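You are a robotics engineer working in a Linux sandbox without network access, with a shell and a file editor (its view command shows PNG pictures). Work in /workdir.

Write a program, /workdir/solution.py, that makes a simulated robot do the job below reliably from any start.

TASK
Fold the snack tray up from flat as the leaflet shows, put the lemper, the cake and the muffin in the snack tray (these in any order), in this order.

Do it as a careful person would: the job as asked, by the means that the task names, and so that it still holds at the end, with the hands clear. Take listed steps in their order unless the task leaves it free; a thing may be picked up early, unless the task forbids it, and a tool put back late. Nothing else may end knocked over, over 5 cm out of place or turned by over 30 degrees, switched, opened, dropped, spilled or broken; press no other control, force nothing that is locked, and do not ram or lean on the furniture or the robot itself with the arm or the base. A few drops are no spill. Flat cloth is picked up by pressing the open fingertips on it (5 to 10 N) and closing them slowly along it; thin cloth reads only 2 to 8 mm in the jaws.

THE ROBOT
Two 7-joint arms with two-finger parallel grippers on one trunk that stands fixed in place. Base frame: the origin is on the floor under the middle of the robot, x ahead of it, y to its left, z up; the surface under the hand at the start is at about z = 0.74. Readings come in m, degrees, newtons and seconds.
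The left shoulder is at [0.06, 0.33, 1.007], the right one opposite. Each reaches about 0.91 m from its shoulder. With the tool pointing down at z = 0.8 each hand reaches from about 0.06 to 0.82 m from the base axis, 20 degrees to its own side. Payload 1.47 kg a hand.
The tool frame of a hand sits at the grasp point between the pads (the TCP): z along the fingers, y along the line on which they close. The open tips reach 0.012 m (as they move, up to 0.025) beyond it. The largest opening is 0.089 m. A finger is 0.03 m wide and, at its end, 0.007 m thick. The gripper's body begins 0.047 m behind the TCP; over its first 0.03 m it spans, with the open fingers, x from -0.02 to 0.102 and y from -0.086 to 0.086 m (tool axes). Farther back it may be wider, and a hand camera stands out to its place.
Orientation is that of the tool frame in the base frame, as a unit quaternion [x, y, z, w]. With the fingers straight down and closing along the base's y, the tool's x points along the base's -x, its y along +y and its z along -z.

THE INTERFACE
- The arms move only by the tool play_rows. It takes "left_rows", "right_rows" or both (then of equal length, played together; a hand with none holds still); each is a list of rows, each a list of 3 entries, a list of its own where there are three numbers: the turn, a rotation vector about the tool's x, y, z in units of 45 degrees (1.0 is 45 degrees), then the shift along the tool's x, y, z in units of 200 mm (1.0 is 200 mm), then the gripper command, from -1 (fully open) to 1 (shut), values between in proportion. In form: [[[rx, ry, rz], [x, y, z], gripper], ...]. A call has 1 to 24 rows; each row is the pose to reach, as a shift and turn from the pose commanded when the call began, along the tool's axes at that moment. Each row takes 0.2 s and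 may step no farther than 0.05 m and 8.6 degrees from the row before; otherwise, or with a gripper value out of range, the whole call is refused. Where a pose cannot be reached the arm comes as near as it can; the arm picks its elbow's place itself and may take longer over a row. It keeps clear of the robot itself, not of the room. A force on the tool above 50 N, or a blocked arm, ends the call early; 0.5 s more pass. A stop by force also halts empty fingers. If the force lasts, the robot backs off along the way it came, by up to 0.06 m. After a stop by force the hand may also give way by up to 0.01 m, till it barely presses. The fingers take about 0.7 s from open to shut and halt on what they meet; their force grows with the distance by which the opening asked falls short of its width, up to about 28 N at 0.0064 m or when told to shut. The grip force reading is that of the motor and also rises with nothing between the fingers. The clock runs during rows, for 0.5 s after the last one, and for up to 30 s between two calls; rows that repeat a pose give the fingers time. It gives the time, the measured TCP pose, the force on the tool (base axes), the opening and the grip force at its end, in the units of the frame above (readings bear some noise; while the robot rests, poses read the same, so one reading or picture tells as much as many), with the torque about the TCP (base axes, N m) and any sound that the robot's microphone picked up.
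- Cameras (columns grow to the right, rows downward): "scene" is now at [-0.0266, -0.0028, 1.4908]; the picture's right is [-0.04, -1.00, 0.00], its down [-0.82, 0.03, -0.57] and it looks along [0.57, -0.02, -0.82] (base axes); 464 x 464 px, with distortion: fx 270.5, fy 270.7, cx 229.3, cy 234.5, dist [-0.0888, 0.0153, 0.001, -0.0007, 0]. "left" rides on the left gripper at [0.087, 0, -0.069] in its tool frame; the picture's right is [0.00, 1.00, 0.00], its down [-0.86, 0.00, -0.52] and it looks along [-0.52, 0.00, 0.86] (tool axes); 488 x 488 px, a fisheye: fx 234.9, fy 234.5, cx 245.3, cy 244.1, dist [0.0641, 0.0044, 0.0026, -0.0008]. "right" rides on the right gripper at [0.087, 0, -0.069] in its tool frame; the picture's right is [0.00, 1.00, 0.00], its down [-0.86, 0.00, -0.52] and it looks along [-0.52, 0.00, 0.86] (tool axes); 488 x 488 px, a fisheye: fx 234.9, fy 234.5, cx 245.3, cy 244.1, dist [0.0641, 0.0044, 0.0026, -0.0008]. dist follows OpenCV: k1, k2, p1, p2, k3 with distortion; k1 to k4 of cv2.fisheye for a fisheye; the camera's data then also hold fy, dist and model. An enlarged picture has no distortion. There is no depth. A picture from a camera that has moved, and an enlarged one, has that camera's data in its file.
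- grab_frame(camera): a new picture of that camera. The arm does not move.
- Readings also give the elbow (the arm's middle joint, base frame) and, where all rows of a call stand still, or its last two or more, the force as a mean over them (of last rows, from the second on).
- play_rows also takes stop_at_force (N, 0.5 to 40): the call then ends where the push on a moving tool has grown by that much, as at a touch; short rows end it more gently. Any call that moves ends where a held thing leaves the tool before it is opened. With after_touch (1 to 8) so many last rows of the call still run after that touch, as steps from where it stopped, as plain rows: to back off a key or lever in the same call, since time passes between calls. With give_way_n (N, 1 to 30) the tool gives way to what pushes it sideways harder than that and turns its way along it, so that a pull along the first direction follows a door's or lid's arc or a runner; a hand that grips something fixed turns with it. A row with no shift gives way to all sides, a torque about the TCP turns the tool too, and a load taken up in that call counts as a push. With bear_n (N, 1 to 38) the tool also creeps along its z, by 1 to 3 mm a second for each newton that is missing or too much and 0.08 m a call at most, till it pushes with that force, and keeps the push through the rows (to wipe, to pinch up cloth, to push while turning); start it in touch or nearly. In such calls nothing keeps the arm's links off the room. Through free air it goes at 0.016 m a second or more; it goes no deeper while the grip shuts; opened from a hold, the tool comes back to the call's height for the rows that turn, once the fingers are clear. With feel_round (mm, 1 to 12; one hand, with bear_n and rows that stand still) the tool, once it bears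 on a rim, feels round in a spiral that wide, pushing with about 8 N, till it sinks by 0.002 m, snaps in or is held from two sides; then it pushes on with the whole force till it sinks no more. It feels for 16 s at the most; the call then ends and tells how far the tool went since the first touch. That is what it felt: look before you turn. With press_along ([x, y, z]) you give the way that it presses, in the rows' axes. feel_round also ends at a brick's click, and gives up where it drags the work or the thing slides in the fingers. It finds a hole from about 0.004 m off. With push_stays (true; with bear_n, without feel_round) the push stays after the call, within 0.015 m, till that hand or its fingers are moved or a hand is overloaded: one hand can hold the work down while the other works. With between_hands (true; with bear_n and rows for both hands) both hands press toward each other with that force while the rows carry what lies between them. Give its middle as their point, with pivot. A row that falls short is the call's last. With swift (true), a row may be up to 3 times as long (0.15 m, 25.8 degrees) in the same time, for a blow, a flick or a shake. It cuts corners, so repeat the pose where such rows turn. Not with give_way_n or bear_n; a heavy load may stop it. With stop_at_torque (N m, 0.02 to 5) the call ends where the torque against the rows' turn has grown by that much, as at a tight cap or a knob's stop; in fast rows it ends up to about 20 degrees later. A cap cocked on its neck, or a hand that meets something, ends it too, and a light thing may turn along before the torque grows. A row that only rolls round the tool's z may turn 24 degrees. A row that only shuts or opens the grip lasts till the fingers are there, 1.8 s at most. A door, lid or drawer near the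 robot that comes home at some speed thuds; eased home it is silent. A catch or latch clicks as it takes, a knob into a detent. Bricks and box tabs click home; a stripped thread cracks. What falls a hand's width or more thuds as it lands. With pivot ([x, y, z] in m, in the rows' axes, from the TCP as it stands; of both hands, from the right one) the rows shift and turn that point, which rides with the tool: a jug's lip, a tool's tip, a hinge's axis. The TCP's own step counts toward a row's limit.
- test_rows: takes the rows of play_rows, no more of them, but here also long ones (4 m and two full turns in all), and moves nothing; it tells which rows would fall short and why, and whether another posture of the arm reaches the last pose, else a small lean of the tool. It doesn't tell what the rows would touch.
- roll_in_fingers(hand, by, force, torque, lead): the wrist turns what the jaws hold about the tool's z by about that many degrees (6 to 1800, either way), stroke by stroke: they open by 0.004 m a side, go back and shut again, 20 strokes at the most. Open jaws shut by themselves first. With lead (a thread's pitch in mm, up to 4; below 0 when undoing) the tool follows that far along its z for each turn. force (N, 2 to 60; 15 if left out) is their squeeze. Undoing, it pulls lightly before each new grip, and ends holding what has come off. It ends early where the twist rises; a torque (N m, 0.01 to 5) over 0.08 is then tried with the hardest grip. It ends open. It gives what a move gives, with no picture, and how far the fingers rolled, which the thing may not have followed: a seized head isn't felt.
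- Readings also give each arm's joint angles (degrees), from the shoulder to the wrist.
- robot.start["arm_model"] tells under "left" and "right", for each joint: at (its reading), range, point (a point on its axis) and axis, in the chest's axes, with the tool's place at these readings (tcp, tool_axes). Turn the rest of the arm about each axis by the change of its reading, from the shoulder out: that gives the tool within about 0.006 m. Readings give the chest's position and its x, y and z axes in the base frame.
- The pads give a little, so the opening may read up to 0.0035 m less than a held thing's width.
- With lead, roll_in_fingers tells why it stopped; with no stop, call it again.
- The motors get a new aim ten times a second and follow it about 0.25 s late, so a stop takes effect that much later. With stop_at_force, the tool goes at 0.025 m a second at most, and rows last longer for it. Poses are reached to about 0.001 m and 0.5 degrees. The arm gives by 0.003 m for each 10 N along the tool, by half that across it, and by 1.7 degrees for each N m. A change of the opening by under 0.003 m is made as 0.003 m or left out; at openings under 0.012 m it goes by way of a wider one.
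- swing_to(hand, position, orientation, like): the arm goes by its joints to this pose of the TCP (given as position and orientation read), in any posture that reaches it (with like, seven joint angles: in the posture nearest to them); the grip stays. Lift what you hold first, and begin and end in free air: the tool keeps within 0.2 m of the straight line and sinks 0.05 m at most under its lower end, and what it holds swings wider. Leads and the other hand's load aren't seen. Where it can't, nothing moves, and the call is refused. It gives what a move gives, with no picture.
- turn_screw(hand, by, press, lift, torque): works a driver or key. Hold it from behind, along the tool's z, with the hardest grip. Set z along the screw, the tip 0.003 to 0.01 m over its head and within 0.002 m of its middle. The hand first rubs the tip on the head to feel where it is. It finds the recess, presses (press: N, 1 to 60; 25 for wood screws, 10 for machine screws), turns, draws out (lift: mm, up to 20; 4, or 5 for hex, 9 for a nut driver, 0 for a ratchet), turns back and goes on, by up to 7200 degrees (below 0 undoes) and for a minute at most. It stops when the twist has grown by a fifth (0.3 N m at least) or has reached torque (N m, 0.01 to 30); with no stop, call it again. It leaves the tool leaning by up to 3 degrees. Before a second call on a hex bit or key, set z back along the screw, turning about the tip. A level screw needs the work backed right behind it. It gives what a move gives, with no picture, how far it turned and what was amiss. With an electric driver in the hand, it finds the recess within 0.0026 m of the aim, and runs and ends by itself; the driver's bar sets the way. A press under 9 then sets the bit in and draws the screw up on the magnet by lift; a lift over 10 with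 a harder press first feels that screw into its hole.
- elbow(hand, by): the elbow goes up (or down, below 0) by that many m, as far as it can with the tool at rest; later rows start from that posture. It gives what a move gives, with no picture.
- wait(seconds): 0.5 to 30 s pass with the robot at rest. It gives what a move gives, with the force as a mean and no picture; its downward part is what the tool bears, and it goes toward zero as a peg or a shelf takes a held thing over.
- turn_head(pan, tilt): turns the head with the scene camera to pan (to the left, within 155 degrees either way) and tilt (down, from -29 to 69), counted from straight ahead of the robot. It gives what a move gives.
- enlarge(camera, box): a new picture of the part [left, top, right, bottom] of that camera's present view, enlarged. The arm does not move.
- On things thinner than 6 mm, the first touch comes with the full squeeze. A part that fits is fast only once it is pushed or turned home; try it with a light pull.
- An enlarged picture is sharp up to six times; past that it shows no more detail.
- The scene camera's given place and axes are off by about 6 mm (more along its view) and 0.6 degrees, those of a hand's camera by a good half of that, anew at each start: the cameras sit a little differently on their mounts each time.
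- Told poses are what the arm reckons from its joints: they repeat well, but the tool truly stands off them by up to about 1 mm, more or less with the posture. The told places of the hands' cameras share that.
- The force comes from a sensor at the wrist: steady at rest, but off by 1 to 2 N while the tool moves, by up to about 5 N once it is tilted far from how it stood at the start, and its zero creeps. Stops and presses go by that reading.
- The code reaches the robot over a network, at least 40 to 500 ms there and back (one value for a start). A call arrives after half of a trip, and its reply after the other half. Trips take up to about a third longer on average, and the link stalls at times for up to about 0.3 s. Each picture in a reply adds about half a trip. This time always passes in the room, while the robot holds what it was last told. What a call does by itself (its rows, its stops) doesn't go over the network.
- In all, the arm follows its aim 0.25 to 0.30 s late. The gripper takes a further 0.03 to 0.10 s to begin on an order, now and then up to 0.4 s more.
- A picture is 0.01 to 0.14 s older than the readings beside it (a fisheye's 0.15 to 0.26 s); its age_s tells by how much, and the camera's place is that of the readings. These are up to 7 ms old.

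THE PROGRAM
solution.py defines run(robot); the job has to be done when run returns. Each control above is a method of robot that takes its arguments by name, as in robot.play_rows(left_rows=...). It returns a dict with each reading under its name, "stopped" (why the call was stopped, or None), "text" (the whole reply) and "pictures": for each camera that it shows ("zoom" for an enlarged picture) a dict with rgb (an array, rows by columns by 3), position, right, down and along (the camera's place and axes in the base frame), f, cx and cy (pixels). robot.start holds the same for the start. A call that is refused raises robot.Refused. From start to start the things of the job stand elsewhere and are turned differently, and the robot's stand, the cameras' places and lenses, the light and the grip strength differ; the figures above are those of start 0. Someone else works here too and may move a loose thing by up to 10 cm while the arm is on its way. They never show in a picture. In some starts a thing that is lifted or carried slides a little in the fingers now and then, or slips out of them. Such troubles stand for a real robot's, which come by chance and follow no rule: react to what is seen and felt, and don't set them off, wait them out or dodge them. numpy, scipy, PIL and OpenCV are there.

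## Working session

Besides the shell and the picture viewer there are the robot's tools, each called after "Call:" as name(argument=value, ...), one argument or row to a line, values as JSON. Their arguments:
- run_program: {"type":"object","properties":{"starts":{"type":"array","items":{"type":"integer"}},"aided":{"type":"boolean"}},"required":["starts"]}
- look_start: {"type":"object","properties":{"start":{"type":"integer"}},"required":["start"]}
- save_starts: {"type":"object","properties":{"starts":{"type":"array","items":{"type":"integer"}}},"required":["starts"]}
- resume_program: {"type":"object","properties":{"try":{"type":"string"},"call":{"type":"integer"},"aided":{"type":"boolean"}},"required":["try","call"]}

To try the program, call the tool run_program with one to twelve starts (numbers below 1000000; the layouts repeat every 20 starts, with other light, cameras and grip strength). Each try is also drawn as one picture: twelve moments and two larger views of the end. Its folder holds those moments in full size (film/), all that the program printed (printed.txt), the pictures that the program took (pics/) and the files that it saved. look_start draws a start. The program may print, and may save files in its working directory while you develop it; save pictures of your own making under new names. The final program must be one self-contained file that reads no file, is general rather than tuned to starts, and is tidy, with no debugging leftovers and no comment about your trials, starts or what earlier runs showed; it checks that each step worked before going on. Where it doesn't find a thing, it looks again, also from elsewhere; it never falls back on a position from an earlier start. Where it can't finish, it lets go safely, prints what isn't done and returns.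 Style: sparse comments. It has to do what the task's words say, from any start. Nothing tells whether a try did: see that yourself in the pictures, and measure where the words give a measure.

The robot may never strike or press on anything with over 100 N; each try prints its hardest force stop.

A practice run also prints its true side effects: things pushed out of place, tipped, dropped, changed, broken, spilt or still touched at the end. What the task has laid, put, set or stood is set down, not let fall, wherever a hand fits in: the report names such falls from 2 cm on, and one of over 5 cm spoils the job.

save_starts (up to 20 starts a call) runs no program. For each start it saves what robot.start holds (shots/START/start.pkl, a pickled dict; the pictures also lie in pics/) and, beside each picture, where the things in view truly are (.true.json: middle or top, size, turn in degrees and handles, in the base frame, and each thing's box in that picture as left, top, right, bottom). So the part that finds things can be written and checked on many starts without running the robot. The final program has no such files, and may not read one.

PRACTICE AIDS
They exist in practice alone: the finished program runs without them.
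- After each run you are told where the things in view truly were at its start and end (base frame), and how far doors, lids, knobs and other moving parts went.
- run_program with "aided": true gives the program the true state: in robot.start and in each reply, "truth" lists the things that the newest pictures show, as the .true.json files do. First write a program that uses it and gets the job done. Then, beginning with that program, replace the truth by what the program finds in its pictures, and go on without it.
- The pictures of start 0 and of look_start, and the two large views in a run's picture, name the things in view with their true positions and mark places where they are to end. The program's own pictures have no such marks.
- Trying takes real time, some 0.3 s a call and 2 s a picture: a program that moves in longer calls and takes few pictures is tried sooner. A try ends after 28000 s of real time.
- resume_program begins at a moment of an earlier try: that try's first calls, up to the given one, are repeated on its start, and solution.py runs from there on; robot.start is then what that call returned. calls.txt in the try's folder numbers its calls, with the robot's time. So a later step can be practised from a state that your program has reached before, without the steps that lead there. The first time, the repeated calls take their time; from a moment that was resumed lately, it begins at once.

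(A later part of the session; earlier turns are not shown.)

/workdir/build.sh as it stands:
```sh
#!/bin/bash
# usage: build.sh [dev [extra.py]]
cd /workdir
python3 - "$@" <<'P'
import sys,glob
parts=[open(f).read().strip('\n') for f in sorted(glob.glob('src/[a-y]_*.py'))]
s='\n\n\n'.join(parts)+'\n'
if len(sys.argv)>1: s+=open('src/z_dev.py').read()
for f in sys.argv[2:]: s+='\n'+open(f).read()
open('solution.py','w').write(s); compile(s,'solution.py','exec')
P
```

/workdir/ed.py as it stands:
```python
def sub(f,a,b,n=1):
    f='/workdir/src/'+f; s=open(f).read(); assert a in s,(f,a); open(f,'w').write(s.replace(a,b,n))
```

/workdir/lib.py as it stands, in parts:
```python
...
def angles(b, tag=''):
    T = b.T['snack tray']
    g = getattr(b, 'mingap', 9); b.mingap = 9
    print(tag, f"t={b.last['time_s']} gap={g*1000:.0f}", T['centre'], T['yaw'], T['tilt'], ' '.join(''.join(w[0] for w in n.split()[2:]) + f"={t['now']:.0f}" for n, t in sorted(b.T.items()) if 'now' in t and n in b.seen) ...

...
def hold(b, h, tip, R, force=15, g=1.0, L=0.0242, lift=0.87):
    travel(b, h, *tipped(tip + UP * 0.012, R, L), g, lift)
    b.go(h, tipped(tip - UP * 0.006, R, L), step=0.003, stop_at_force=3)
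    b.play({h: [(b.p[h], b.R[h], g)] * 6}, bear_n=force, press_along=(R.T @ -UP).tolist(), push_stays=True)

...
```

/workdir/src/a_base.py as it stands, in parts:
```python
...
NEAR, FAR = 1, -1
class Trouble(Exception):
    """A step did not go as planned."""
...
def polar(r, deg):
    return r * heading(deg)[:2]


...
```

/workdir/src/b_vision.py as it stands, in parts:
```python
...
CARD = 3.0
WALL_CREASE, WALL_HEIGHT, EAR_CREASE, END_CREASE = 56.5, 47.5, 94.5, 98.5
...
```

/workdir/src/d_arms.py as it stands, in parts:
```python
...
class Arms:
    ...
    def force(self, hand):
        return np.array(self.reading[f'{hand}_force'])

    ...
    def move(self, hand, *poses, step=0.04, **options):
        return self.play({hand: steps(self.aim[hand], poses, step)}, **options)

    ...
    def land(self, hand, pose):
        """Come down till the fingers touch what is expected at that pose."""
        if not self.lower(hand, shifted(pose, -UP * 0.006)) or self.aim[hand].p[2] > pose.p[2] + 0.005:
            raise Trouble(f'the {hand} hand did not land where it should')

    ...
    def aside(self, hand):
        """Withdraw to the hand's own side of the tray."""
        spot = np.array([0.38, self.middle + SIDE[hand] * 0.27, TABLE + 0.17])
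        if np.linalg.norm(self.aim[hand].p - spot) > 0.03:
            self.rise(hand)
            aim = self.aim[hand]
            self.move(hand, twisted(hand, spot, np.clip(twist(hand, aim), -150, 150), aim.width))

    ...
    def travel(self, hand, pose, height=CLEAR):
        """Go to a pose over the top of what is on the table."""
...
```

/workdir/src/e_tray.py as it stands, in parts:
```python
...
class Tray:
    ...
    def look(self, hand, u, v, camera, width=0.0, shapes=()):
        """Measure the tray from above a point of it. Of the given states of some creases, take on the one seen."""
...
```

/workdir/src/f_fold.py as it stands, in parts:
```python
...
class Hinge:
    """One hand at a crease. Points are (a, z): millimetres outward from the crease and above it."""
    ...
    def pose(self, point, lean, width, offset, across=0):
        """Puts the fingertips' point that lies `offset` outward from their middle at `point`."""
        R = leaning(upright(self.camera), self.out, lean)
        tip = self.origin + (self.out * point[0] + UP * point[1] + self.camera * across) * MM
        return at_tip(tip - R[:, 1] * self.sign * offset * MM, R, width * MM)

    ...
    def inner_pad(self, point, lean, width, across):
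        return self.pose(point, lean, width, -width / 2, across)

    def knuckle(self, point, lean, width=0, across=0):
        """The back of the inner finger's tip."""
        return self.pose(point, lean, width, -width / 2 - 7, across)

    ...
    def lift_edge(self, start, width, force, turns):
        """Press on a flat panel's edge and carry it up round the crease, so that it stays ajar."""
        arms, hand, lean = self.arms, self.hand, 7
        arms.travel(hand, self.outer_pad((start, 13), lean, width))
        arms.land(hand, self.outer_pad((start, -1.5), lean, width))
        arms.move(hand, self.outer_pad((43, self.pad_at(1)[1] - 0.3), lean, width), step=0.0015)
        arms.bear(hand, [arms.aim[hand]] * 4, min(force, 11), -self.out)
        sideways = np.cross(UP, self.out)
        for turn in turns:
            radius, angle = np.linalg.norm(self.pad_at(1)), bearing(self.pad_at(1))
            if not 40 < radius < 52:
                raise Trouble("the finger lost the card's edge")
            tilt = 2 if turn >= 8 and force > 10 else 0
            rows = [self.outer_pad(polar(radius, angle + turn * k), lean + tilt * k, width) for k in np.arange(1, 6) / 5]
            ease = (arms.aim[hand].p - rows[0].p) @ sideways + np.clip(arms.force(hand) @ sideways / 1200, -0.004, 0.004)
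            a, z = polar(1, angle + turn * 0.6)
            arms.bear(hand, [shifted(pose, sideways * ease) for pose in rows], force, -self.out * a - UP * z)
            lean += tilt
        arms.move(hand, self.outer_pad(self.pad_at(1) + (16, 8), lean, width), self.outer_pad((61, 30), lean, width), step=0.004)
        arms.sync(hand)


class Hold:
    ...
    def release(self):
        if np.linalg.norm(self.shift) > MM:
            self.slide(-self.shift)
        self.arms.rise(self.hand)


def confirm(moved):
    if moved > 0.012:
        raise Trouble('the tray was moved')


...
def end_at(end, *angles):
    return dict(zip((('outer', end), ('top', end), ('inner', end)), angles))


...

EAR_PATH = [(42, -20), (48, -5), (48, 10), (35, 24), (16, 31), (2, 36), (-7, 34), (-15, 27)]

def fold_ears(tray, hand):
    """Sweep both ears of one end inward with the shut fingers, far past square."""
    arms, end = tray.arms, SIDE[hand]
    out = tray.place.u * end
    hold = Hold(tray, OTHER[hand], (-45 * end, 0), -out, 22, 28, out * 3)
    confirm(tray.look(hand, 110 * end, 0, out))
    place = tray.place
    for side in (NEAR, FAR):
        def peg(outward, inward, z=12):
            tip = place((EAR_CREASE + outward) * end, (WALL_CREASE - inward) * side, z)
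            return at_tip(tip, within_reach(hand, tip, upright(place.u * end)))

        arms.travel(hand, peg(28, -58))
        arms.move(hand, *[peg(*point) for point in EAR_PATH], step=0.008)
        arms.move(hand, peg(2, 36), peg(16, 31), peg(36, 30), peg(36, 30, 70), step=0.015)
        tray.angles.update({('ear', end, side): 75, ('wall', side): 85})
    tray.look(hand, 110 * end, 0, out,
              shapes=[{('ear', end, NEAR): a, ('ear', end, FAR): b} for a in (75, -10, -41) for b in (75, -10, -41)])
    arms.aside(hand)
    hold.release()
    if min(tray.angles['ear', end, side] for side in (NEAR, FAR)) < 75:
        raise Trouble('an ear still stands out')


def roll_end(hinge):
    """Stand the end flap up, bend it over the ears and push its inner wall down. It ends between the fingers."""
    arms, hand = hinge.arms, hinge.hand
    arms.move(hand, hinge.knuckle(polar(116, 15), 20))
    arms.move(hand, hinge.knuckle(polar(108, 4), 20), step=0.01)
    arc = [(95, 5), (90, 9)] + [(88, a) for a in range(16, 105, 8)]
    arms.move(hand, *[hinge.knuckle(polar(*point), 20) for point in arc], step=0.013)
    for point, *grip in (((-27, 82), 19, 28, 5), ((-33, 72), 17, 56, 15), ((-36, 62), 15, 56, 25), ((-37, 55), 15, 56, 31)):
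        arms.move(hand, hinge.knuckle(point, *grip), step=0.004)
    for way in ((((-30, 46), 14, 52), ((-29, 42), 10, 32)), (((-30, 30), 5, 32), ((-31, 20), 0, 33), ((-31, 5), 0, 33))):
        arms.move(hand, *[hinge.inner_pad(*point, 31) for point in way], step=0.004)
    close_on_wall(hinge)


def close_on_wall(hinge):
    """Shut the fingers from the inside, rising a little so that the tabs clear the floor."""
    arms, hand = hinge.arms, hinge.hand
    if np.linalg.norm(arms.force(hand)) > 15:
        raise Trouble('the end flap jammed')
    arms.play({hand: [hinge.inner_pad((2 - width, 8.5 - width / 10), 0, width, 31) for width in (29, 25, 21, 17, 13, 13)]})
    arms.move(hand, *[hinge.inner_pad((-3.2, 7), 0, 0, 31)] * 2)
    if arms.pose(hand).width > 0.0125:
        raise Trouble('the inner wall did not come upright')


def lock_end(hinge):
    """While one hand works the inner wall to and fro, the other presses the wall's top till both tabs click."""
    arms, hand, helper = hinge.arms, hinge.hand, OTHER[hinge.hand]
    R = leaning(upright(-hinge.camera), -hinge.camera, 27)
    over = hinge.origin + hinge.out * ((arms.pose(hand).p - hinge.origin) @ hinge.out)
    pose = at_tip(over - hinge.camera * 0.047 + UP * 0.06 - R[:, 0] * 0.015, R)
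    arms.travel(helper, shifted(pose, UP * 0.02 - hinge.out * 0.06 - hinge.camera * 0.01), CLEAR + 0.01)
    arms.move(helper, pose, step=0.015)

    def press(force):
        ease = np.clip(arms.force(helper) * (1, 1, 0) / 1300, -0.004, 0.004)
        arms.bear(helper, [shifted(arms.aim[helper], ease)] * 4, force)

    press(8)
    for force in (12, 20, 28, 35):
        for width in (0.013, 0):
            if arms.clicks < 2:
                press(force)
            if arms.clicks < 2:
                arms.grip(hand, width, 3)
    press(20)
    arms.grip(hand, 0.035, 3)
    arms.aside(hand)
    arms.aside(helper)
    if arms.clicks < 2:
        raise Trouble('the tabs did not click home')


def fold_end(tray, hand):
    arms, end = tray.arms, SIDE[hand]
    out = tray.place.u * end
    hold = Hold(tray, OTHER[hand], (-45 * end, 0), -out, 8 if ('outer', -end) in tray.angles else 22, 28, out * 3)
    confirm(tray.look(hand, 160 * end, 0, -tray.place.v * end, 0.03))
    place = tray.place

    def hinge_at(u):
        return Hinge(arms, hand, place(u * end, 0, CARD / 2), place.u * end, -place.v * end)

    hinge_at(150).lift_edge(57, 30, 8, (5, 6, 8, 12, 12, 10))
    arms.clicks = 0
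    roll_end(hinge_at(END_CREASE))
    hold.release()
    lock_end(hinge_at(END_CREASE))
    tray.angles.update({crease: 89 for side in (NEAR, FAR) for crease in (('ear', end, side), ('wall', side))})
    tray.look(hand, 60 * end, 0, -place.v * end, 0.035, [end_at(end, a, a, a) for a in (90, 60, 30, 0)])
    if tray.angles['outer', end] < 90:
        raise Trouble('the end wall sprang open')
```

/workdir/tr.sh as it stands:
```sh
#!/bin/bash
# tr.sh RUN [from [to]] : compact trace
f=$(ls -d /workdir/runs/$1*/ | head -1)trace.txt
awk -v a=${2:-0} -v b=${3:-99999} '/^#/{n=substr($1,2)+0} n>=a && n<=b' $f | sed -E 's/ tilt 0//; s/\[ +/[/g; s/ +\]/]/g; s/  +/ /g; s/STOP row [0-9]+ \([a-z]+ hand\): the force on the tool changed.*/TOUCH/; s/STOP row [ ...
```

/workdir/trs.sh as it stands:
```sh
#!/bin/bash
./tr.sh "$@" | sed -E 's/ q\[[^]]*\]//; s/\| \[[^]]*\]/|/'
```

```bash
cd /workdir && ./trs.sh 054_start5 | sed 's/ R 90.*//'
```

```text
#1 510.6 L [192.8 -0.4 85.4] w29.9 F[0.0,0.1,0.0] | W 88/88 L 74/74 0/7/9
#2 514.2 L [134.3 26.7 11.7] w0.0 F[0.3,-0.3,-0.2] | W 88/88 L 74/74 0/7/9
#3 516.8 L [78.8 30.2 11.6] w0.0 F[0.7,0.9,0.0] | W 88/88 L 152/74 0/7/9
#4 517.9 L [73.3 36.4 10.9] w0.0 F[0.9,0.7,-0.3] | W 88/88 L 168/74 0/7/9
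#5 518.7 L [68.9 38.3 11.4] w0.0 F[0.9,0.5,0.5] | W 88/88 L 172/74 0/7/9
#6 519.6 L [68.4 37.7 12.1] w0.0 F[4.0,3.4,0.8] | W 88/88 L 172/74 0/7/9
#7 522.4 L [130.4 22.6 69.1] w0.0 F[0.1,-0.1,-0.6] | W 88/88 L 94/74 0/7/9
#8 523.2 L [130.5 22.7 84.9] w0.0 F[0.3,0.0,-0.4] | W 88/88 L 94/74 0/7/9
#9 524.8 L [133.3 -30.3 11.2] w0.0 F[0.2,0.0,-0.2] | W 88/88 L 94/74 0/7/9
#10 528.3 L [79.3 -32.7 10.8] w0.0 F[-1.2,0.2,-0.3] | W 88/88 L 94/156 0/7/9
#11 529.3 L [73.1 -38.7 11.3] w0.0 F[-0.5,0.9,-0.1] | W 88/88 L 94/172 0/7/9
#12 530.2 L [71.1 -37.9 11.8] w0.0 F[-0.7,0.6,-0.5] | W 88/88 L 94/172 0/7/9
#13 531.0 L [70.3 -37.7 11.2] w0.0 F[-3.9,1.5,0.6] | W 88/88 L 94/172 0/7/9
#14 534.0 L [131.5 -22.3 69.1] w0.0 F[0.1,0.5,-0.6] | W 88/88 L 94/96 0/7/9
#15 537.2 L [222.4 6. 78.9] w0.0 F[0.4,0.1,-0.8] | W 88/88 L 94/96 0/7/9
#16 538.3 L [218.6 5.4 28.8] w0.0 F[0.0,0.3,-0.2] | W 88/88 L 94/96 0/7/9
#17 539.5 L [213.8 5.1 7.] w0.0 F[0.6,0.0,-0.6] | W 88/88 L 94/96 0/7/9
#18 540.6 L [202.5 4.3 8.2] w0.0 F[1.6,2.6,-0.2] | W 88/88 L 94/96 0/8/10
#19 541.4 L [197. 3.4 17.] w0.0 F[1.3,4.8,0.6] | W 88/88 L 94/96 0/14/17
#20 542.5 L [189.4 3.5 28.1] w0.0 F[0.6,4.7,1.3] | W 88/88 L 94/96 0/21/25
#21 543.5 L [180.3 3.4 38.7] w0.0 F[1.1,4.2,1.4] | W 88/88 L 94/96 3/26/30
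#22 544.3 L [173.6 4. 47.7] w0.0 F[1.0,3.0,0.6] | W 88/88 L 94/96 11/27/30
#23 545.2 L [165.6 5.3 55.7] w0.0 F[1.0,2.4,-0.4] | W 88/88 L 94/96 18/28/30
#24 546.0 L [156.8 5. 62.6] w0.0 F[-1.0,1.8,-0.7] | W 88/88 L 94/96 25/30/29
#25 546.9 L [147.8 4.6 70.2] w0.0 F[0.5,2.0,-0.1] | W 88/88 L 94/96 34/29/28
#26 547.7 L [137.2 4.9 75.] w0.0 F[0.8,1.7,0.0] | W 88/88 L 94/96 41/30/28
#27 548.5 L [126. 4.2 78.6] w0.0 F[0.8,1.7,1.3] | W 88/88 L 94/96 50/30/28
#28 549.4 L [114.8 4.5 80.3] w0.0 F[0.5,1.3,1.0] | W 88/88 L 94/96 57/31/28
#29 550.2 L [104.1 3.9 80.8] w0.0 F[-0.6,1.4,1.1] | W 88/88 L 94/96 65/31/28
#30 551.1 L [91.9 3.5 79.6] w0.0 F[0.1,0.9,1.4] | W 88/88 L 94/96 74/30/27
```

```bash
cd /workdir && python3 - <<'E'
from ed import sub
sub('f_fold.py',"(-7, 34), (-15, 27)]","(-7, 34), (-15, 27), (-19, 23.5)]")
sub('f_fold.py',"{('ear', end, side): 75, ('wall', side): 85}","{('ear', end, side): 85, ('wall', side): 85}")
sub('f_fold.py',"for a in (75, -10, -41) for b in (75, -10, -41)","for a in (85, 10, -41) for b in (85, 10, -41)")
sub('f_fold.py',"for side in (NEAR, FAR)) < 75:","for side in (NEAR, FAR)) < 85:")
sub('f_fold.py','''    arc = [(95, 5), (90, 9)] + [(88, a) for a in range(16, 105, 8)]
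    arms.move(hand, *[hinge.knuckle(polar(*point), 20) for point in arc], step=0.013)
    for point, *grip in (((-27, 82), 19, 28, 5), ((-33, 72), 17, 56, 15), ((-36, 62), 15, 56, 25), ((-37, 55), 15, 56, 31)):
        arms.move(hand, hinge.knuckle(point, *grip), step=0.004)
''','''    free = arms.force(hand)
    arc = [(95, 5), (90, 10), (88, 16), (88, 24), (87, 32), (84, 40), (80, 48)] + [(76, a) for a in range(56, 105, 8)]
    arms.move(hand, *[hinge.knuckle(polar(*point), 20) for point in arc], step=0.013)
    for point, *grip in (((-25, 74), 19, 28, 5), ((-32, 69), 17, 56, 15), ((-36, 62), 15, 56, 25), ((-37, 55), 15, 56, 31)):
        arms.move(hand, hinge.knuckle(point, *grip), step=0.004)
    if (arms.force(hand) - free)[2] < 1:
        raise Trouble('the end flap slipped off the finger')
''')
sub('f_fold.py','''    if arms.pose(hand).width > 0.0125:
''','''    if not 0.007 < arms.pose(hand).width < 0.0125:
''')
sub('f_fold.py','''    confirm(tray.look(hand, 160 * end, 0, -tray.place.v * end, 0.03))
    place = tray.place

    def hinge_at(u):
        return Hinge(arms, hand, place(u * end, 0, CARD / 2), place.u * end, -place.v * end)

    hinge_at(150).lift_edge(57, 30, 8, (5, 6, 8, 12, 12, 10))
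    arms.clicks = 0
    roll_end(hinge_at(END_CREASE))
    hold.release()
    lock_end(hinge_at(END_CREASE))
    tray.angles.update({crease: 89 for side in (NEAR, FAR) for crease in (('ear', end, side), ('wall', side))})
    tray.look(hand, 60 * end, 0, -place.v * end, 0.035, [end_at(end, a, a, a) for a in (90, 60, 30, 0)])
    if tray.angles['outer', end] < 90:
        raise Trouble('the end wall sprang open')
''','''    states = [end_at(end, *angles) for angles in END_STATES]
    if ('outer', end) in tray.angles:
        tray.look(hand, 110 * end, 0, -tray.place.v * end, 0.03, states)
    confirm(tray.look(hand, 160 * end, 0, -tray.place.v * end, 0.03))
    place = tray.place

    def hinge_at(u):
        return Hinge(arms, hand, place(u * end, 0, CARD / 2), place.u * end, -place.v * end)

    hinge, outer = hinge_at(END_CREASE), tray.angles.get(('outer', end), 0)
    if outer < 90:
        tray.angles.update(end_at(end, 10, 15, 12))
        if outer == 0:
            hinge_at(150).lift_edge(57, 30, 8, (5, 6, 8, 12, 12, 10))
        else:
            arms.travel(hand, hinge.knuckle(polar(116, 15), 20))
        arms.clicks = 0
        roll_end(hinge)
    else:
        arms.travel(hand, hinge.inner_pad((-20, 60), 0, 33, 31))
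        arms.land(hand, hinge.inner_pad((-20, CARD / 2), 0, 33, 31))
    close_on_wall(hinge)
    hold.release()
    tray.angles.update(end_at(end, 35, 35, 35))
    lock_end(hinge)
    tray.angles.update({crease: 89 for side in (NEAR, FAR) for crease in (('ear', end, side), ('wall', side))})
    tray.look(hand, 60 * end, 0, -place.v * end, 0.035, states)
    if tray.angles['outer', end] < 90 or arms.clicks < 2:
        raise Trouble('the tabs did not click home')
''')
sub('f_fold.py','''step=0.004)
    close_on_wall(hinge)
''','''step=0.004)
''')
sub('f_fold.py','''    arms.aside(helper)
    if arms.clicks < 2:
        raise Trouble('the tabs did not click home')
''','''    arms.aside(helper)
''')
sub('f_fold.py','''def roll_end(hinge):''','''END_STATES = [(90, 90, 90), (0, 0, 0), (0, 8, 8), (10, 15, 12), (25, 25, 20), (35, 35, 35), (60, 50, 50)]


def roll_end(hinge):''')
E
./build.sh dev
```

```text
(no output)
```

Call:
run_program(
  starts=[1,2,5,10,19,14],
  aided=true,
)

```text
start 1: the program ran to its end; ended at 929 s after 429 calls; force stops 0; side effects: none; picture: runs/055_start1/film.png
truly, at the start (base frame, m): snack tray middle [0.442, 0.268, 0.741], turned -75.0 degrees; lemper middle [0.334, -0.109, 0.766], turned 10.0 degrees; snack tray inside top [0.446, 0.269, 0.743], turned -75.0 degrees; cake middle [0.41, -0.092, 0.765], turned -75.0 degrees; muffin middle [0.485, -0.075, 0.767], turned -78.0 degrees; cake board middle [0.41, -0.092, 0.744], turned -78.0 degrees; snack tray back wall middle [0.52, 0.288, 0.741], turned to -0.0 degrees (shut 90.0, open 0.0); snack tray front wall middle [0.364, 0.247, 0.741], turned to -0.0 degrees (shut 90.0, open 0.0); sieve disc middle [0.545, -0.335, 0.75], turned -90.0 degrees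; snack tray right outer wall middle [0.473, 0.149, 0.741], turned to 0.0 degrees (shut 90.0, open 0.0); snack tray left outer wall middle [0.411, 0.386, 0.741], turned to 0.0 degrees (shut 90.0, open 0.0); snack tray right back ear middle [0.548, 0.172, 0.741], turned to -0.0 degrees (shut 90.0, open 0.0); snack tray left back ear middle [0.488, 0.403, 0.741], turned to 0.0 degrees (shut 90.0, open 0.0); tray leaflet middle [0.656, 0.427, 0.873], turned -85.0 degrees; pulp bag middle [0.685, -0.335, 0.772], turned -90.0 degrees; snack tray right wall top middle [0.479, 0.123, 0.741], turned to -0.0 degrees (shut 90.0, open 0.0)
truly, at the end (base frame, m): snack tray middle [0.428, 0.169, 0.741], turned -84.0 degrees; lemper middle [0.424, 0.214, 0.76], turned 95.0 degrees; snack tray inside top [0.432, 0.169, 0.743], turned -84.0 degrees; cake middle [0.428, 0.158, 0.759], turned -175.0 degrees; muffin middle [0.433, 0.116, 0.761], turned -11.0 degrees; cake board middle [0.41, -0.092, 0.744], turned -78.0 degrees; snack tray left wall top middle [0.419, 0.264, 0.789], turned to 92.0 degrees (shut 90.0, open 0.0); snack tray right wall top middle [0.438, 0.074, 0.79], turned to 88.0 degrees (shut 90.0, open 0.0); snack tray left outer wall middle [0.419, 0.267, 0.766], turned to 89.4 degrees (shut 90.0, open 0.0); snack tray right front ear middle [0.405, 0.071, 0.764], turned to 89.5 degrees (shut 90.0, open 0.0); snack tray left inner wall middle [0.42, 0.26, 0.766], turned to 87.1 degrees (shut 90.0, open 0.0); snack tray right outer wall middle [0.438, 0.071, 0.766], turned to 89.4 degrees (shut 90.0, open 0.0); snack tray right inner wall middle [0.437, 0.078, 0.766], turned to 91.1 degrees (shut 90.0, open 0.0); tray leaflet middle [0.656, 0.427, 0.873], turned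 -85.0 degrees; snack tray front wall middle [0.372, 0.163, 0.766], turned to 89.4 degrees (shut 90.0, open 0.0); snack tray back wall middle [0.485, 0.174, 0.766], turned to 89.4 degrees (shut 90.0, open 0.0)
truly, parts that move: snack tray back wall turns from 90 (shut) to 0 (open) degrees: -0 at the start, -0 to 161.2 on the way, 89.4 at the end; snack tray front wall turns from 90 (shut) to 0 (open) degrees: -0 at the start, -0 to 161.5 on the way, 89.4 at the end; snack tray right outer wall turns from 90 (shut) to 0 (open) degrees: 0 at the start, 0 to 90.2 on the way, 89.4 at the end; snack tray left outer wall turns from 90 (shut) to 0 (open) degrees: 0 at the start, 0 to 90.5 on the way, 89.4 at the end; snack tray right back ear turns from 90 (shut) to 0 (open) degrees: -0 at the start, -78.9 to 157.8 on the way, 89.5 at the end; snack tray left back ear turns from 90 (shut) to 0 (open) degrees: 0 at the start, -78.9 to 156 on the way, 89.5 at the end; snack tray right wall top turns from 90 (shut) to 0 (open) degrees: -0 at the start, -0 to 98.9 on the way, 88 at the end; snack tray left inner wall turns from 90 (shut) to 0 (open) degrees: -0 at the start, -0 to 101.4 on the way, 87.1 at the end
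Trying again: the lemper is not between the fingers.
Trying again: the lemper is not between the fingers.
The tray is folded and the snacks are in it.

start 2: the program ran to its end; ended at 739 s after 418 calls; force stops 0; side effects: none; picture: runs/055_start2/film.png
truly, at the start (base frame, m): snack tray middle [0.448, 0.285, 0.741], turned -84.0 degrees; lemper middle [0.508, 0.004, 0.766], turned -138.0 degrees; snack tray inside top [0.452, 0.285, 0.743], turned -84.0 degrees; cake middle [0.452, -0.05, 0.765], turned 137.0 degrees; muffin middle [0.396, -0.103, 0.767], turned 134.0 degrees; cake board middle [0.452, -0.05, 0.744], turned 134.0 degrees; snack tray right inner wall middle [0.466, 0.109, 0.741], turned to -0.0 degrees (shut 90.0, open 0.0); snack tray right wall top middle [0.463, 0.136, 0.741], turned to -0.0 degrees (shut 90.0, open 0.0); snack tray right outer wall middle [0.461, 0.163, 0.741], turned to 0.0 degrees (shut 90.0, open 0.0); snack tray front wall middle [0.368, 0.277, 0.741], turned to -0.0 degrees (shut 90.0, open 0.0); snack tray right front ear middle [0.381, 0.158, 0.741], turned to 0.0 degrees (shut 90.0, open 0.0); snack tray right back ear middle [0.539, 0.174, 0.741], turned to -0.0 degrees (shut 90.0, open 0.0); snack tray left front ear middle [0.357, 0.396, 0.741], turned to -0.0 degrees (shut 90.0, open 0.0); snack tray left outer wall middle [0.435, 0.407, 0.741], turned to 0.0 degrees (shut 90.0, open 0.0); snack tray back wall middle [0.528, 0.293, 0.741], turned to -0.0 degrees (shut 90.0, open 0.0); snack tray left wall top middle [0.433, 0.434, 0.741], turned to -0.0 degrees (shut 90.0, open 0.0)
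truly, at the end (base frame, m): snack tray middle [0.388, 0.198, 0.741], turned -78.0 degrees; lemper middle [0.379, 0.241, 0.76], turned -168.0 degrees; snack tray inside top [0.392, 0.199, 0.743], turned -78.0 degrees; cake middle [0.39, 0.186, 0.759], turned -168.0 degrees; muffin middle [0.4, 0.145, 0.761], turned 158.0 degrees; cake board middle [0.452, -0.05, 0.744], turned 134.0 degrees; snack tray right wall top middle [0.407, 0.105, 0.79], turned to 82.9 degrees (shut 90.0, open 0.0); snack tray left wall top middle [0.368, 0.291, 0.79], turned to 85.0 degrees (shut 90.0, open 0.0); snack tray right outer wall middle [0.408, 0.102, 0.766], turned to 89.4 degrees (shut 90.0, open 0.0); snack tray right inner wall middle [0.407, 0.109, 0.767], turned to 96.2 degrees (shut 90.0, open 0.0); snack tray left back ear middle [0.4, 0.298, 0.764], turned to 89.5 degrees (shut 90.0, open 0.0); snack tray left outer wall middle [0.368, 0.295, 0.766], turned to 89.4 degrees (shut 90.0, open 0.0); snack tray left inner wall middle [0.369, 0.288, 0.767], turned to 94.1 degrees (shut 90.0, open 0.0); snack tray left front ear middle [0.337, 0.285, 0.764], turned to 89.5 degrees (shut 90.0, open 0.0); snack tray front wall middle [0.332, 0.187, 0.766], turned to 89.4 degrees (shut 90.0, open 0.0); snack tray back wall middle [0.443, 0.21, 0.766], turned to 89.4 degrees (shut 90.0, open 0.0)
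truly, parts that move: snack tray right inner wall turns from 90 (shut) to 0 (open) degrees: -0 at the start, -0 to 109.9 on the way, 96.2 at the end; snack tray right wall top turns from 90 (shut) to 0 (open) degrees: -0 at the start, -0 to 93.7 on the way, 82.9 at the end; snack tray right outer wall turns from 90 (shut) to 0 (open) degrees: 0 at the start, 0 to 89.9 on the way, 89.4 at the end; snack tray front wall turns from 90 (shut) to 0 (open) degrees: -0 at the start, -0 to 161.5 on the way, 89.4 at the end; snack tray right front ear turns from 90 (shut) to 0 (open) degrees: 0 at the start, -78.9 to 158 on the way, 89.5 at the end; snack tray right back ear turns from 90 (shut) to 0 (open) degrees: -0 at the start, -78.8 to 155.8 on the way, 89.5 at the end; snack tray left front ear turns from 90 (shut) to 0 (open) degrees: -0 at the start, -78.9 to 156.5 on the way, 89.5 at the end; snack tray left outer wall turns from 90 (shut) to 0 (open) degrees: 0 at the start, 0 to 90.5 on the way, 89.4 at the end
The tray is folded and the snacks are in it.

start 5: the program ran to its end; ended at 763 s after 416 calls; force stops 0; side effects: none; picture: runs/055_start5/film.png
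truly, at the start (base frame, m): snack tray middle [0.473, 0.256, 0.741], turned 66.0 degrees; lemper middle [0.574, -0.153, 0.766], turned 87.0 degrees; snack tray inside top [0.47, 0.258, 0.743], turned 66.0 degrees; cake middle [0.576, -0.075, 0.765], turned 2.0 degrees; muffin middle [0.577, 0.002, 0.767], turned -1.0 degrees; cake board middle [0.576, -0.075, 0.744], turned -1.0 degrees; snack tray left back ear middle [0.353, 0.178, 0.741], turned to 0.0 degrees (shut 90.0, open 0.0); snack tray left outer wall middle [0.424, 0.144, 0.741], turned to 0.0 degrees (shut 90.0, open 0.0); snack tray back wall middle [0.399, 0.288, 0.741], turned to -0.0 degrees (shut 90.0, open 0.0); snack tray left wall top middle [0.414, 0.119, 0.741], turned to -0.0 degrees (shut 90.0, open 0.0); snack tray left inner wall middle [0.403, 0.094, 0.741], turned to -0.0 degrees (shut 90.0, open 0.0); snack tray left front ear middle [0.498, 0.115, 0.741], turned to -0.0 degrees (shut 90.0, open 0.0); snack tray front wall middle [0.547, 0.224, 0.741], turned to -0.0 degrees (shut 90.0, open 0.0); snack tray right back ear middle [0.448, 0.397, 0.741], turned to -0.0 degrees (shut 90.0, open 0.0); snack tray right outer wall middle [0.522, 0.368, 0.741], turned to 0.0 degrees (shut 90.0, open 0.0); sieve disc middle [0.595, -0.285, 0.75], turned -90.0 degrees
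truly, at the end (base frame, m): snack tray middle [0.429, 0.177, 0.741], turned 99.0 degrees; lemper middle [0.424, 0.221, 0.76], turned -171.0 degrees; snack tray inside top [0.425, 0.176, 0.743], turned 99.0 degrees; cake middle [0.428, 0.167, 0.759], turned 9.0 degrees; muffin middle [0.438, 0.125, 0.761], turned 22.0 degrees; snack tray right wall top middle [0.414, 0.271, 0.79], turned to 86.9 degrees (shut 90.0, open 0.0); snack tray left wall top middle [0.443, 0.082, 0.79], turned to 83.4 degrees (shut 90.0, open 0.0); snack tray left back ear middle [0.411, 0.078, 0.764], turned to 89.5 degrees (shut 90.0, open 0.0); snack tray right outer wall middle [0.414, 0.274, 0.766], turned to 89.4 degrees (shut 90.0, open 0.0); snack tray right inner wall middle [0.415, 0.267, 0.766], turned to 92.3 degrees (shut 90.0, open 0.0); snack tray left outer wall middle [0.443, 0.079, 0.766], turned to 89.4 degrees (shut 90.0, open 0.0); snack tray left inner wall middle [0.442, 0.086, 0.767], turned to 95.7 degrees (shut 90.0, open 0.0); cake board middle [0.576, -0.075, 0.744], turned -1.0 degrees; snack tray back wall middle [0.373, 0.168, 0.766], turned to 89.4 degrees (shut 90.0, open 0.0); snack tray front wall middle [0.485, 0.185, 0.766], turned to 89.4 degrees (shut 90.0, open 0.0); sieve disc middle [0.595, -0.285, 0.75], turned -90.0 degrees
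truly, parts that move: snack tray left back ear turns from 90 (shut) to 0 (open) degrees: 0 at the start, -78.9 to 156.3 on the way, 89.5 at the end; snack tray left outer wall turns from 90 (shut) to 0 (open) degrees: 0 at the start, 0 to 89.9 on the way, 89.4 at the end; snack tray back wall turns from 90 (shut) to 0 (open) degrees: -0 at the start, -0 to 161.6 on the way, 89.4 at the end; snack tray left wall top turns from 90 (shut) to 0 (open) degrees: -0 at the start, -0 to 97.2 on the way, 83.4 at the end; snack tray left inner wall turns from 90 (shut) to 0 (open) degrees: -0 at the start, -0 to 109.5 on the way, 95.7 at the end; snack tray left front ear turns from 90 (shut) to 0 (open) degrees: -0 at the start, -78.9 to 159.6 on the way, 89.5 at the end; snack tray front wall turns from 90 (shut) to 0 (open) degrees: -0 at the start, -0 to 161.1 on the way, 89.4 at the end; snack tray right back ear turns from 90 (shut) to 0 (open) degrees: -0 at the start, -78.9 to 156.8 on the way, 89.5 at the end
Trouble with the near wall: the left hand did not land where it should.
The tray is folded and the snacks are in it.

start 10: the program ran to its end; ended at 980 s after 436 calls; force stops 0; side effects: none; picture: runs/055_start10/film.png
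truly, at the start (base frame, m): snack tray middle [0.627, 0.088, 0.741], turned -79.0 degrees; lemper middle [0.601, -0.211, 0.766], turned -28.0 degrees; snack tray inside top [0.631, 0.089, 0.743], turned -79.0 degrees; cake middle [0.672, -0.244, 0.765], turned -113.0 degrees; muffin middle [0.741, -0.278, 0.767], turned -116.0 degrees; snack tray left front ear middle [0.526, 0.189, 0.741], turned to -0.0 degrees (shut 90.0, open 0.0); snack tray front wall middle [0.548, 0.072, 0.741], turned to -0.0 degrees (shut 90.0, open 0.0); snack tray left outer wall middle [0.603, 0.208, 0.741], turned to 0.0 degrees (shut 90.0, open 0.0); snack tray left wall top middle [0.597, 0.235, 0.741], turned to -0.0 degrees (shut 90.0, open 0.0); snack tray left inner wall middle [0.592, 0.261, 0.741], turned to -0.0 degrees (shut 90.0, open 0.0); cake board middle [0.672, -0.244, 0.744], turned -116.0 degrees; snack tray right front ear middle [0.573, -0.045, 0.741], turned to 0.0 degrees (shut 90.0, open 0.0); snack tray left back ear middle [0.681, 0.22, 0.741], turned to 0.0 degrees (shut 90.0, open 0.0); snack tray back wall middle [0.706, 0.104, 0.741], turned to -0.0 degrees (shut 90.0, open 0.0); sieve disc middle [0.695, -0.435, 0.75], turned -90.0 degrees; snack tray right outer wall middle [0.651, -0.032, 0.741], turned to 0.0 degrees (shut 90.0, open 0.0)
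truly, at the end (base frame, m): snack tray middle [0.493, 0.119, 0.741], turned -90.0 degrees; lemper middle [0.493, 0.166, 0.76], turned -1.0 degrees; snack tray inside top [0.497, 0.119, 0.743], turned -90.0 degrees; cake middle [0.49, 0.109, 0.759], turned 179.0 degrees; muffin middle [0.492, 0.065, 0.761], turned -69.0 degrees; snack tray left wall top middle [0.494, 0.214, 0.79], turned to 83.4 degrees (shut 90.0, open 0.0); snack tray right wall top middle [0.492, 0.024, 0.79], turned to 88.8 degrees (shut 90.0, open 0.0); snack tray right front ear middle [0.46, 0.024, 0.764], turned to 89.5 degrees (shut 90.0, open 0.0); snack tray left outer wall middle [0.494, 0.218, 0.766], turned to 89.4 degrees (shut 90.0, open 0.0); snack tray right outer wall middle [0.492, 0.02, 0.766], turned to 89.4 degrees (shut 90.0, open 0.0); snack tray left inner wall middle [0.494, 0.21, 0.767], turned to 95.6 degrees (shut 90.0, open 0.0); snack tray right inner wall middle [0.493, 0.028, 0.766], turned to 90.4 degrees (shut 90.0, open 0.0); snack tray front wall middle [0.436, 0.119, 0.766], turned to 89.4 degrees (shut 90.0, open 0.0); cake board middle [0.672, -0.244, 0.744], turned -116.0 degrees; snack tray back wall middle [0.55, 0.119, 0.766], turned to 89.4 degrees (shut 90.0, open 0.0)
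truly, parts that move: snack tray left front ear turns from 90 (shut) to 0 (open) degrees: -0 at the start, -78.9 to 158.5 on the way, 89.5 at the end; snack tray front wall turns from 90 (shut) to 0 (open) degrees: -0 at the start, -0 to 161.5 on the way, 89.4 at the end; snack tray left outer wall turns from 90 (shut) to 0 (open) degrees: 0 at the start, 0 to 90.5 on the way, 89.4 at the end; snack tray left wall top turns from 90 (shut) to 0 (open) degrees: -0 at the start, -0 to 98.6 on the way, 83.4 at the end; snack tray left inner wall turns from 90 (shut) to 0 (open) degrees: -0 at the start, -0 to 109.5 on the way, 95.6 at the end; snack tray right front ear turns from 90 (shut) to 0 (open) degrees: 0 at the start, -78.9 to 157.4 on the way, 89.5 at the end; snack tray left back ear turns from 90 (shut) to 0 (open) degrees: 0 at the start, -78.9 to 157.5 on the way, 89.5 at the end; snack tray back wall turns from 90 (shut) to 0 (open) degrees: -0 at the start, -0 to 161.1 on the way, 89.4 at the end
Trouble with the near wall: the wall does not stand.
The tray is folded and the snacks are in it.

start 19: the program ran to its end; ended at 182 s after 115 calls; force stops 0; side effects: none; picture: runs/055_start19/film.png
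truly, at the start (base frame, m): snack tray middle [0.466, 0.257, 0.741], turned -61.0 degrees; lemper middle [0.403, -0.128, 0.766], turned 59.0 degrees; snack tray inside top [0.469, 0.259, 0.743], turned -61.0 degrees; cake middle [0.442, -0.061, 0.765], turned -26.0 degrees; muffin middle [0.48, 0.006, 0.767], turned -29.0 degrees; cake board middle [0.442, -0.061, 0.744], turned -29.0 degrees; snack tray front wall middle [0.395, 0.218, 0.741], turned to -0.0 degrees (shut 90.0, open 0.0); snack tray left front ear middle [0.338, 0.323, 0.741], turned to -0.0 degrees (shut 90.0, open 0.0); snack tray left outer wall middle [0.406, 0.364, 0.741], turned to 0.0 degrees (shut 90.0, open 0.0); snack tray right front ear middle [0.455, 0.114, 0.741], turned to 0.0 degrees (shut 90.0, open 0.0); snack tray back wall middle [0.536, 0.297, 0.741], turned to -0.0 degrees (shut 90.0, open 0.0); snack tray right outer wall middle [0.525, 0.15, 0.741], turned to 0.0 degrees (shut 90.0, open 0.0); snack tray left wall top middle [0.393, 0.388, 0.741], turned to -0.0 degrees (shut 90.0, open 0.0); snack tray right wall top middle [0.539, 0.126, 0.741], turned to -0.0 degrees (shut 90.0, open 0.0); snack tray left inner wall middle [0.38, 0.412, 0.741], turned to -0.0 degrees (shut 90.0, open 0.0); sieve disc middle [0.645, -0.285, 0.75], turned -90.0 degrees
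truly, at the end (base frame, m): snack tray middle [0.461, 0.252, 0.742], turned -58.0 degrees; lemper middle [0.403, -0.128, 0.766], turned 59.0 degrees; snack tray inside top [0.465, 0.255, 0.743], turned -58.0 degrees; cake middle [0.442, -0.061, 0.765], turned -26.0 degrees; muffin middle [0.48, 0.006, 0.767], turned -29.0 degrees; cake board middle [0.442, -0.061, 0.744], turned -29.0 degrees; snack tray left inner wall middle [0.369, 0.403, 0.742], turned to 0.0 degrees (shut 90.0, open 0.0); snack tray left wall top middle [0.383, 0.38, 0.742], turned to -0.0 degrees (shut 90.0, open 0.0); snack tray right front ear middle [0.456, 0.109, 0.742], turned to 0.0 degrees (shut 90.0, open 0.0); snack tray left back ear middle [0.466, 0.396, 0.742], turned to 0.0 degrees (shut 90.0, open 0.0); snack tray left outer wall middle [0.397, 0.357, 0.742], turned to -0.0 degrees (shut 90.0, open 0.0); snack tray right inner wall middle [0.554, 0.102, 0.742], turned to -0.0 degrees (shut 90.0, open 0.0); snack tray right wall top middle [0.54, 0.125, 0.742], turned to -0.0 degrees (shut 90.0, open 0.0); snack tray left front ear middle [0.331, 0.313, 0.742], turned to 0.0 degrees (shut 90.0, open 0.0); snack tray right outer wall middle [0.526, 0.148, 0.742], turned to 0.0 degrees (shut 90.0, open 0.0); snack tray front wall middle [0.393, 0.21, 0.742], turned to -0.0 degrees (shut 90.0, open 0.0)
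truly, parts that move: snack tray front wall turns from 90 (shut) to 0 (open) degrees: -0 at the start, -0 to -0 on the way, -0 at the end; snack tray left front ear turns from 90 (shut) to 0 (open) degrees: -0 at the start, -0 to -0 on the way, 0 at the end; snack tray left outer wall turns from 90 (shut) to 0 (open) degrees: 0 at the start, 0 to 0 on the way, -0 at the end; snack tray right front ear turns from 90 (shut) to 0 (open) degrees: 0 at the start, 0 to 0 on the way, 0 at the end; snack tray back wall turns from 90 (shut) to 0 (open) degrees: -0 at the start, -0 to -0 on the way, 0 at the end; snack tray right outer wall turns from 90 (shut) to 0 (open) degrees: 0 at the start, 0 to 0 on the way, 0 at the end; snack tray left wall top turns from 90 (shut) to 0 (open) degrees: -0 at the start, -0 to -0 on the way, -0 at the end; snack tray right wall top turns from 90 (shut) to 0 (open) degrees: -0 at the start, -0 to -0 on the way, -0 at the end
Trouble with the near wall: the right hand did not land where it should.
Trouble with the near wall: the right hand did not land where it should.
Trouble with the near wall: the right hand did not land where it should.
Trouble with the near wall: the right hand did not land where it should.
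Not done: the near wall, the far wall, the left ears, the right ears, the right end, the left end, the snacks.

start 14: the program ran to its end; ended at 995 s after 473 calls; force stops 1, the hardest at 50 N; side effects: none; picture: runs/055_start14/film.png
truly, at the start (base frame, m): snack tray middle [0.455, 0.299, 0.741], turned -89.0 degrees; lemper middle [0.469, -0.061, 0.766], turned -36.0 degrees; snack tray inside top [0.459, 0.299, 0.743], turned -89.0 degrees; cake middle [0.534, -0.105, 0.765], turned -121.0 degrees; muffin middle [0.598, -0.147, 0.767], turned -124.0 degrees; snack tray left back ear middle [0.533, 0.419, 0.741], turned to 0.0 degrees (shut 90.0, open 0.0); snack tray left outer wall middle [0.453, 0.421, 0.741], turned to 0.0 degrees (shut 90.0, open 0.0); snack tray left wall top middle [0.453, 0.449, 0.741], turned to -0.0 degrees (shut 90.0, open 0.0); snack tray left inner wall middle [0.453, 0.475, 0.741], turned to -0.0 degrees (shut 90.0, open 0.0); snack tray back wall middle [0.535, 0.3, 0.741], turned to -0.0 degrees (shut 90.0, open 0.0); snack tray left front ear middle [0.374, 0.417, 0.741], turned to -0.0 degrees (shut 90.0, open 0.0); snack tray front wall middle [0.374, 0.298, 0.741], turned to -0.0 degrees (shut 90.0, open 0.0); tray leaflet middle [0.784, 0.312, 0.873], turned -76.0 degrees; snack tray right back ear middle [0.535, 0.18, 0.741], turned to -0.0 degrees (shut 90.0, open 0.0); snack tray right outer wall middle [0.456, 0.176, 0.741], turned to 0.0 degrees (shut 90.0, open 0.0); cake board middle [0.534, -0.105, 0.744], turned -124.0 degrees
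truly, at the end (base frame, m): snack tray middle [0.428, 0.168, 0.741], turned -85.0 degrees; lemper middle [0.425, 0.211, 0.76], turned -84.0 degrees; snack tray inside top [0.432, 0.169, 0.743], turned -85.0 degrees; cake middle [0.427, 0.158, 0.759], turned -174.0 degrees; muffin middle [0.434, 0.113, 0.761], turned -43.0 degrees; snack tray left wall top middle [0.419, 0.263, 0.79], turned to 87.4 degrees (shut 90.0, open 0.0); snack tray right wall top middle [0.437, 0.074, 0.79], turned to 82.0 degrees (shut 90.0, open 0.0); cake board middle [0.534, -0.105, 0.744], turned -124.0 degrees; snack tray right front ear middle [0.405, 0.071, 0.764], turned to 89.5 degrees (shut 90.0, open 0.0); snack tray left outer wall middle [0.418, 0.267, 0.766], turned to 89.4 degrees (shut 90.0, open 0.0); snack tray right outer wall middle [0.437, 0.07, 0.766], turned to 89.4 degrees (shut 90.0, open 0.0); snack tray left inner wall middle [0.419, 0.259, 0.766], turned to 91.7 degrees (shut 90.0, open 0.0); snack tray right inner wall middle [0.436, 0.077, 0.767], turned to 97.1 degrees (shut 90.0, open 0.0); snack tray right back ear middle [0.469, 0.077, 0.764], turned to 89.5 degrees (shut 90.0, open 0.0); snack tray front wall middle [0.371, 0.163, 0.766], turned to 89.4 degrees (shut 90.0, open 0.0); snack tray back wall middle [0.484, 0.174, 0.766], turned to 89.4 degrees (shut 90.0, open 0.0)
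truly, parts that move: snack tray left back ear turns from 90 (shut) to 0 (open) degrees: 0 at the start, -78.9 to 156.9 on the way, 89.5 at the end; snack tray left outer wall turns from 90 (shut) to 0 (open) degrees: 0 at the start, 0 to 90.5 on the way, 89.4 at the end; snack tray left wall top turns from 90 (shut) to 0 (open) degrees: -0 at the start, -0 to 98.8 on the way, 87.4 at the end; snack tray left inner wall turns from 90 (shut) to 0 (open) degrees: -0 at the start, -0 to 101.7 on the way, 91.7 at the end; snack tray back wall turns from 90 (shut) to 0 (open) degrees: -0 at the start, -0 to 161 on the way, 89.4 at the end; snack tray left front ear turns from 90 (shut) to 0 (open) degrees: -0 at the start, -78.9 to 156 on the way, 89.5 at the end; snack tray front wall turns from 90 (shut) to 0 (open) degrees: -0 at the start, -0 to 161.6 on the way, 89.4 at the end; snack tray right back ear turns from 90 (shut) to 0 (open) degrees: -0 at the start, -78.9 to 157.8 on the way, 89.5 at the end
Trouble with the right end: stopped in row 5 (left hand): the force on the tool passed its limit at 50 N (the readings are from after the stop); the commanded pose is now the measured one.
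Trying again: the lemper is not between the fingers.
Trying again: the lemper is not between the fingers.
Trying again: the lemper is not between the fingers.
The tray is folded and the snacks are in it.
```

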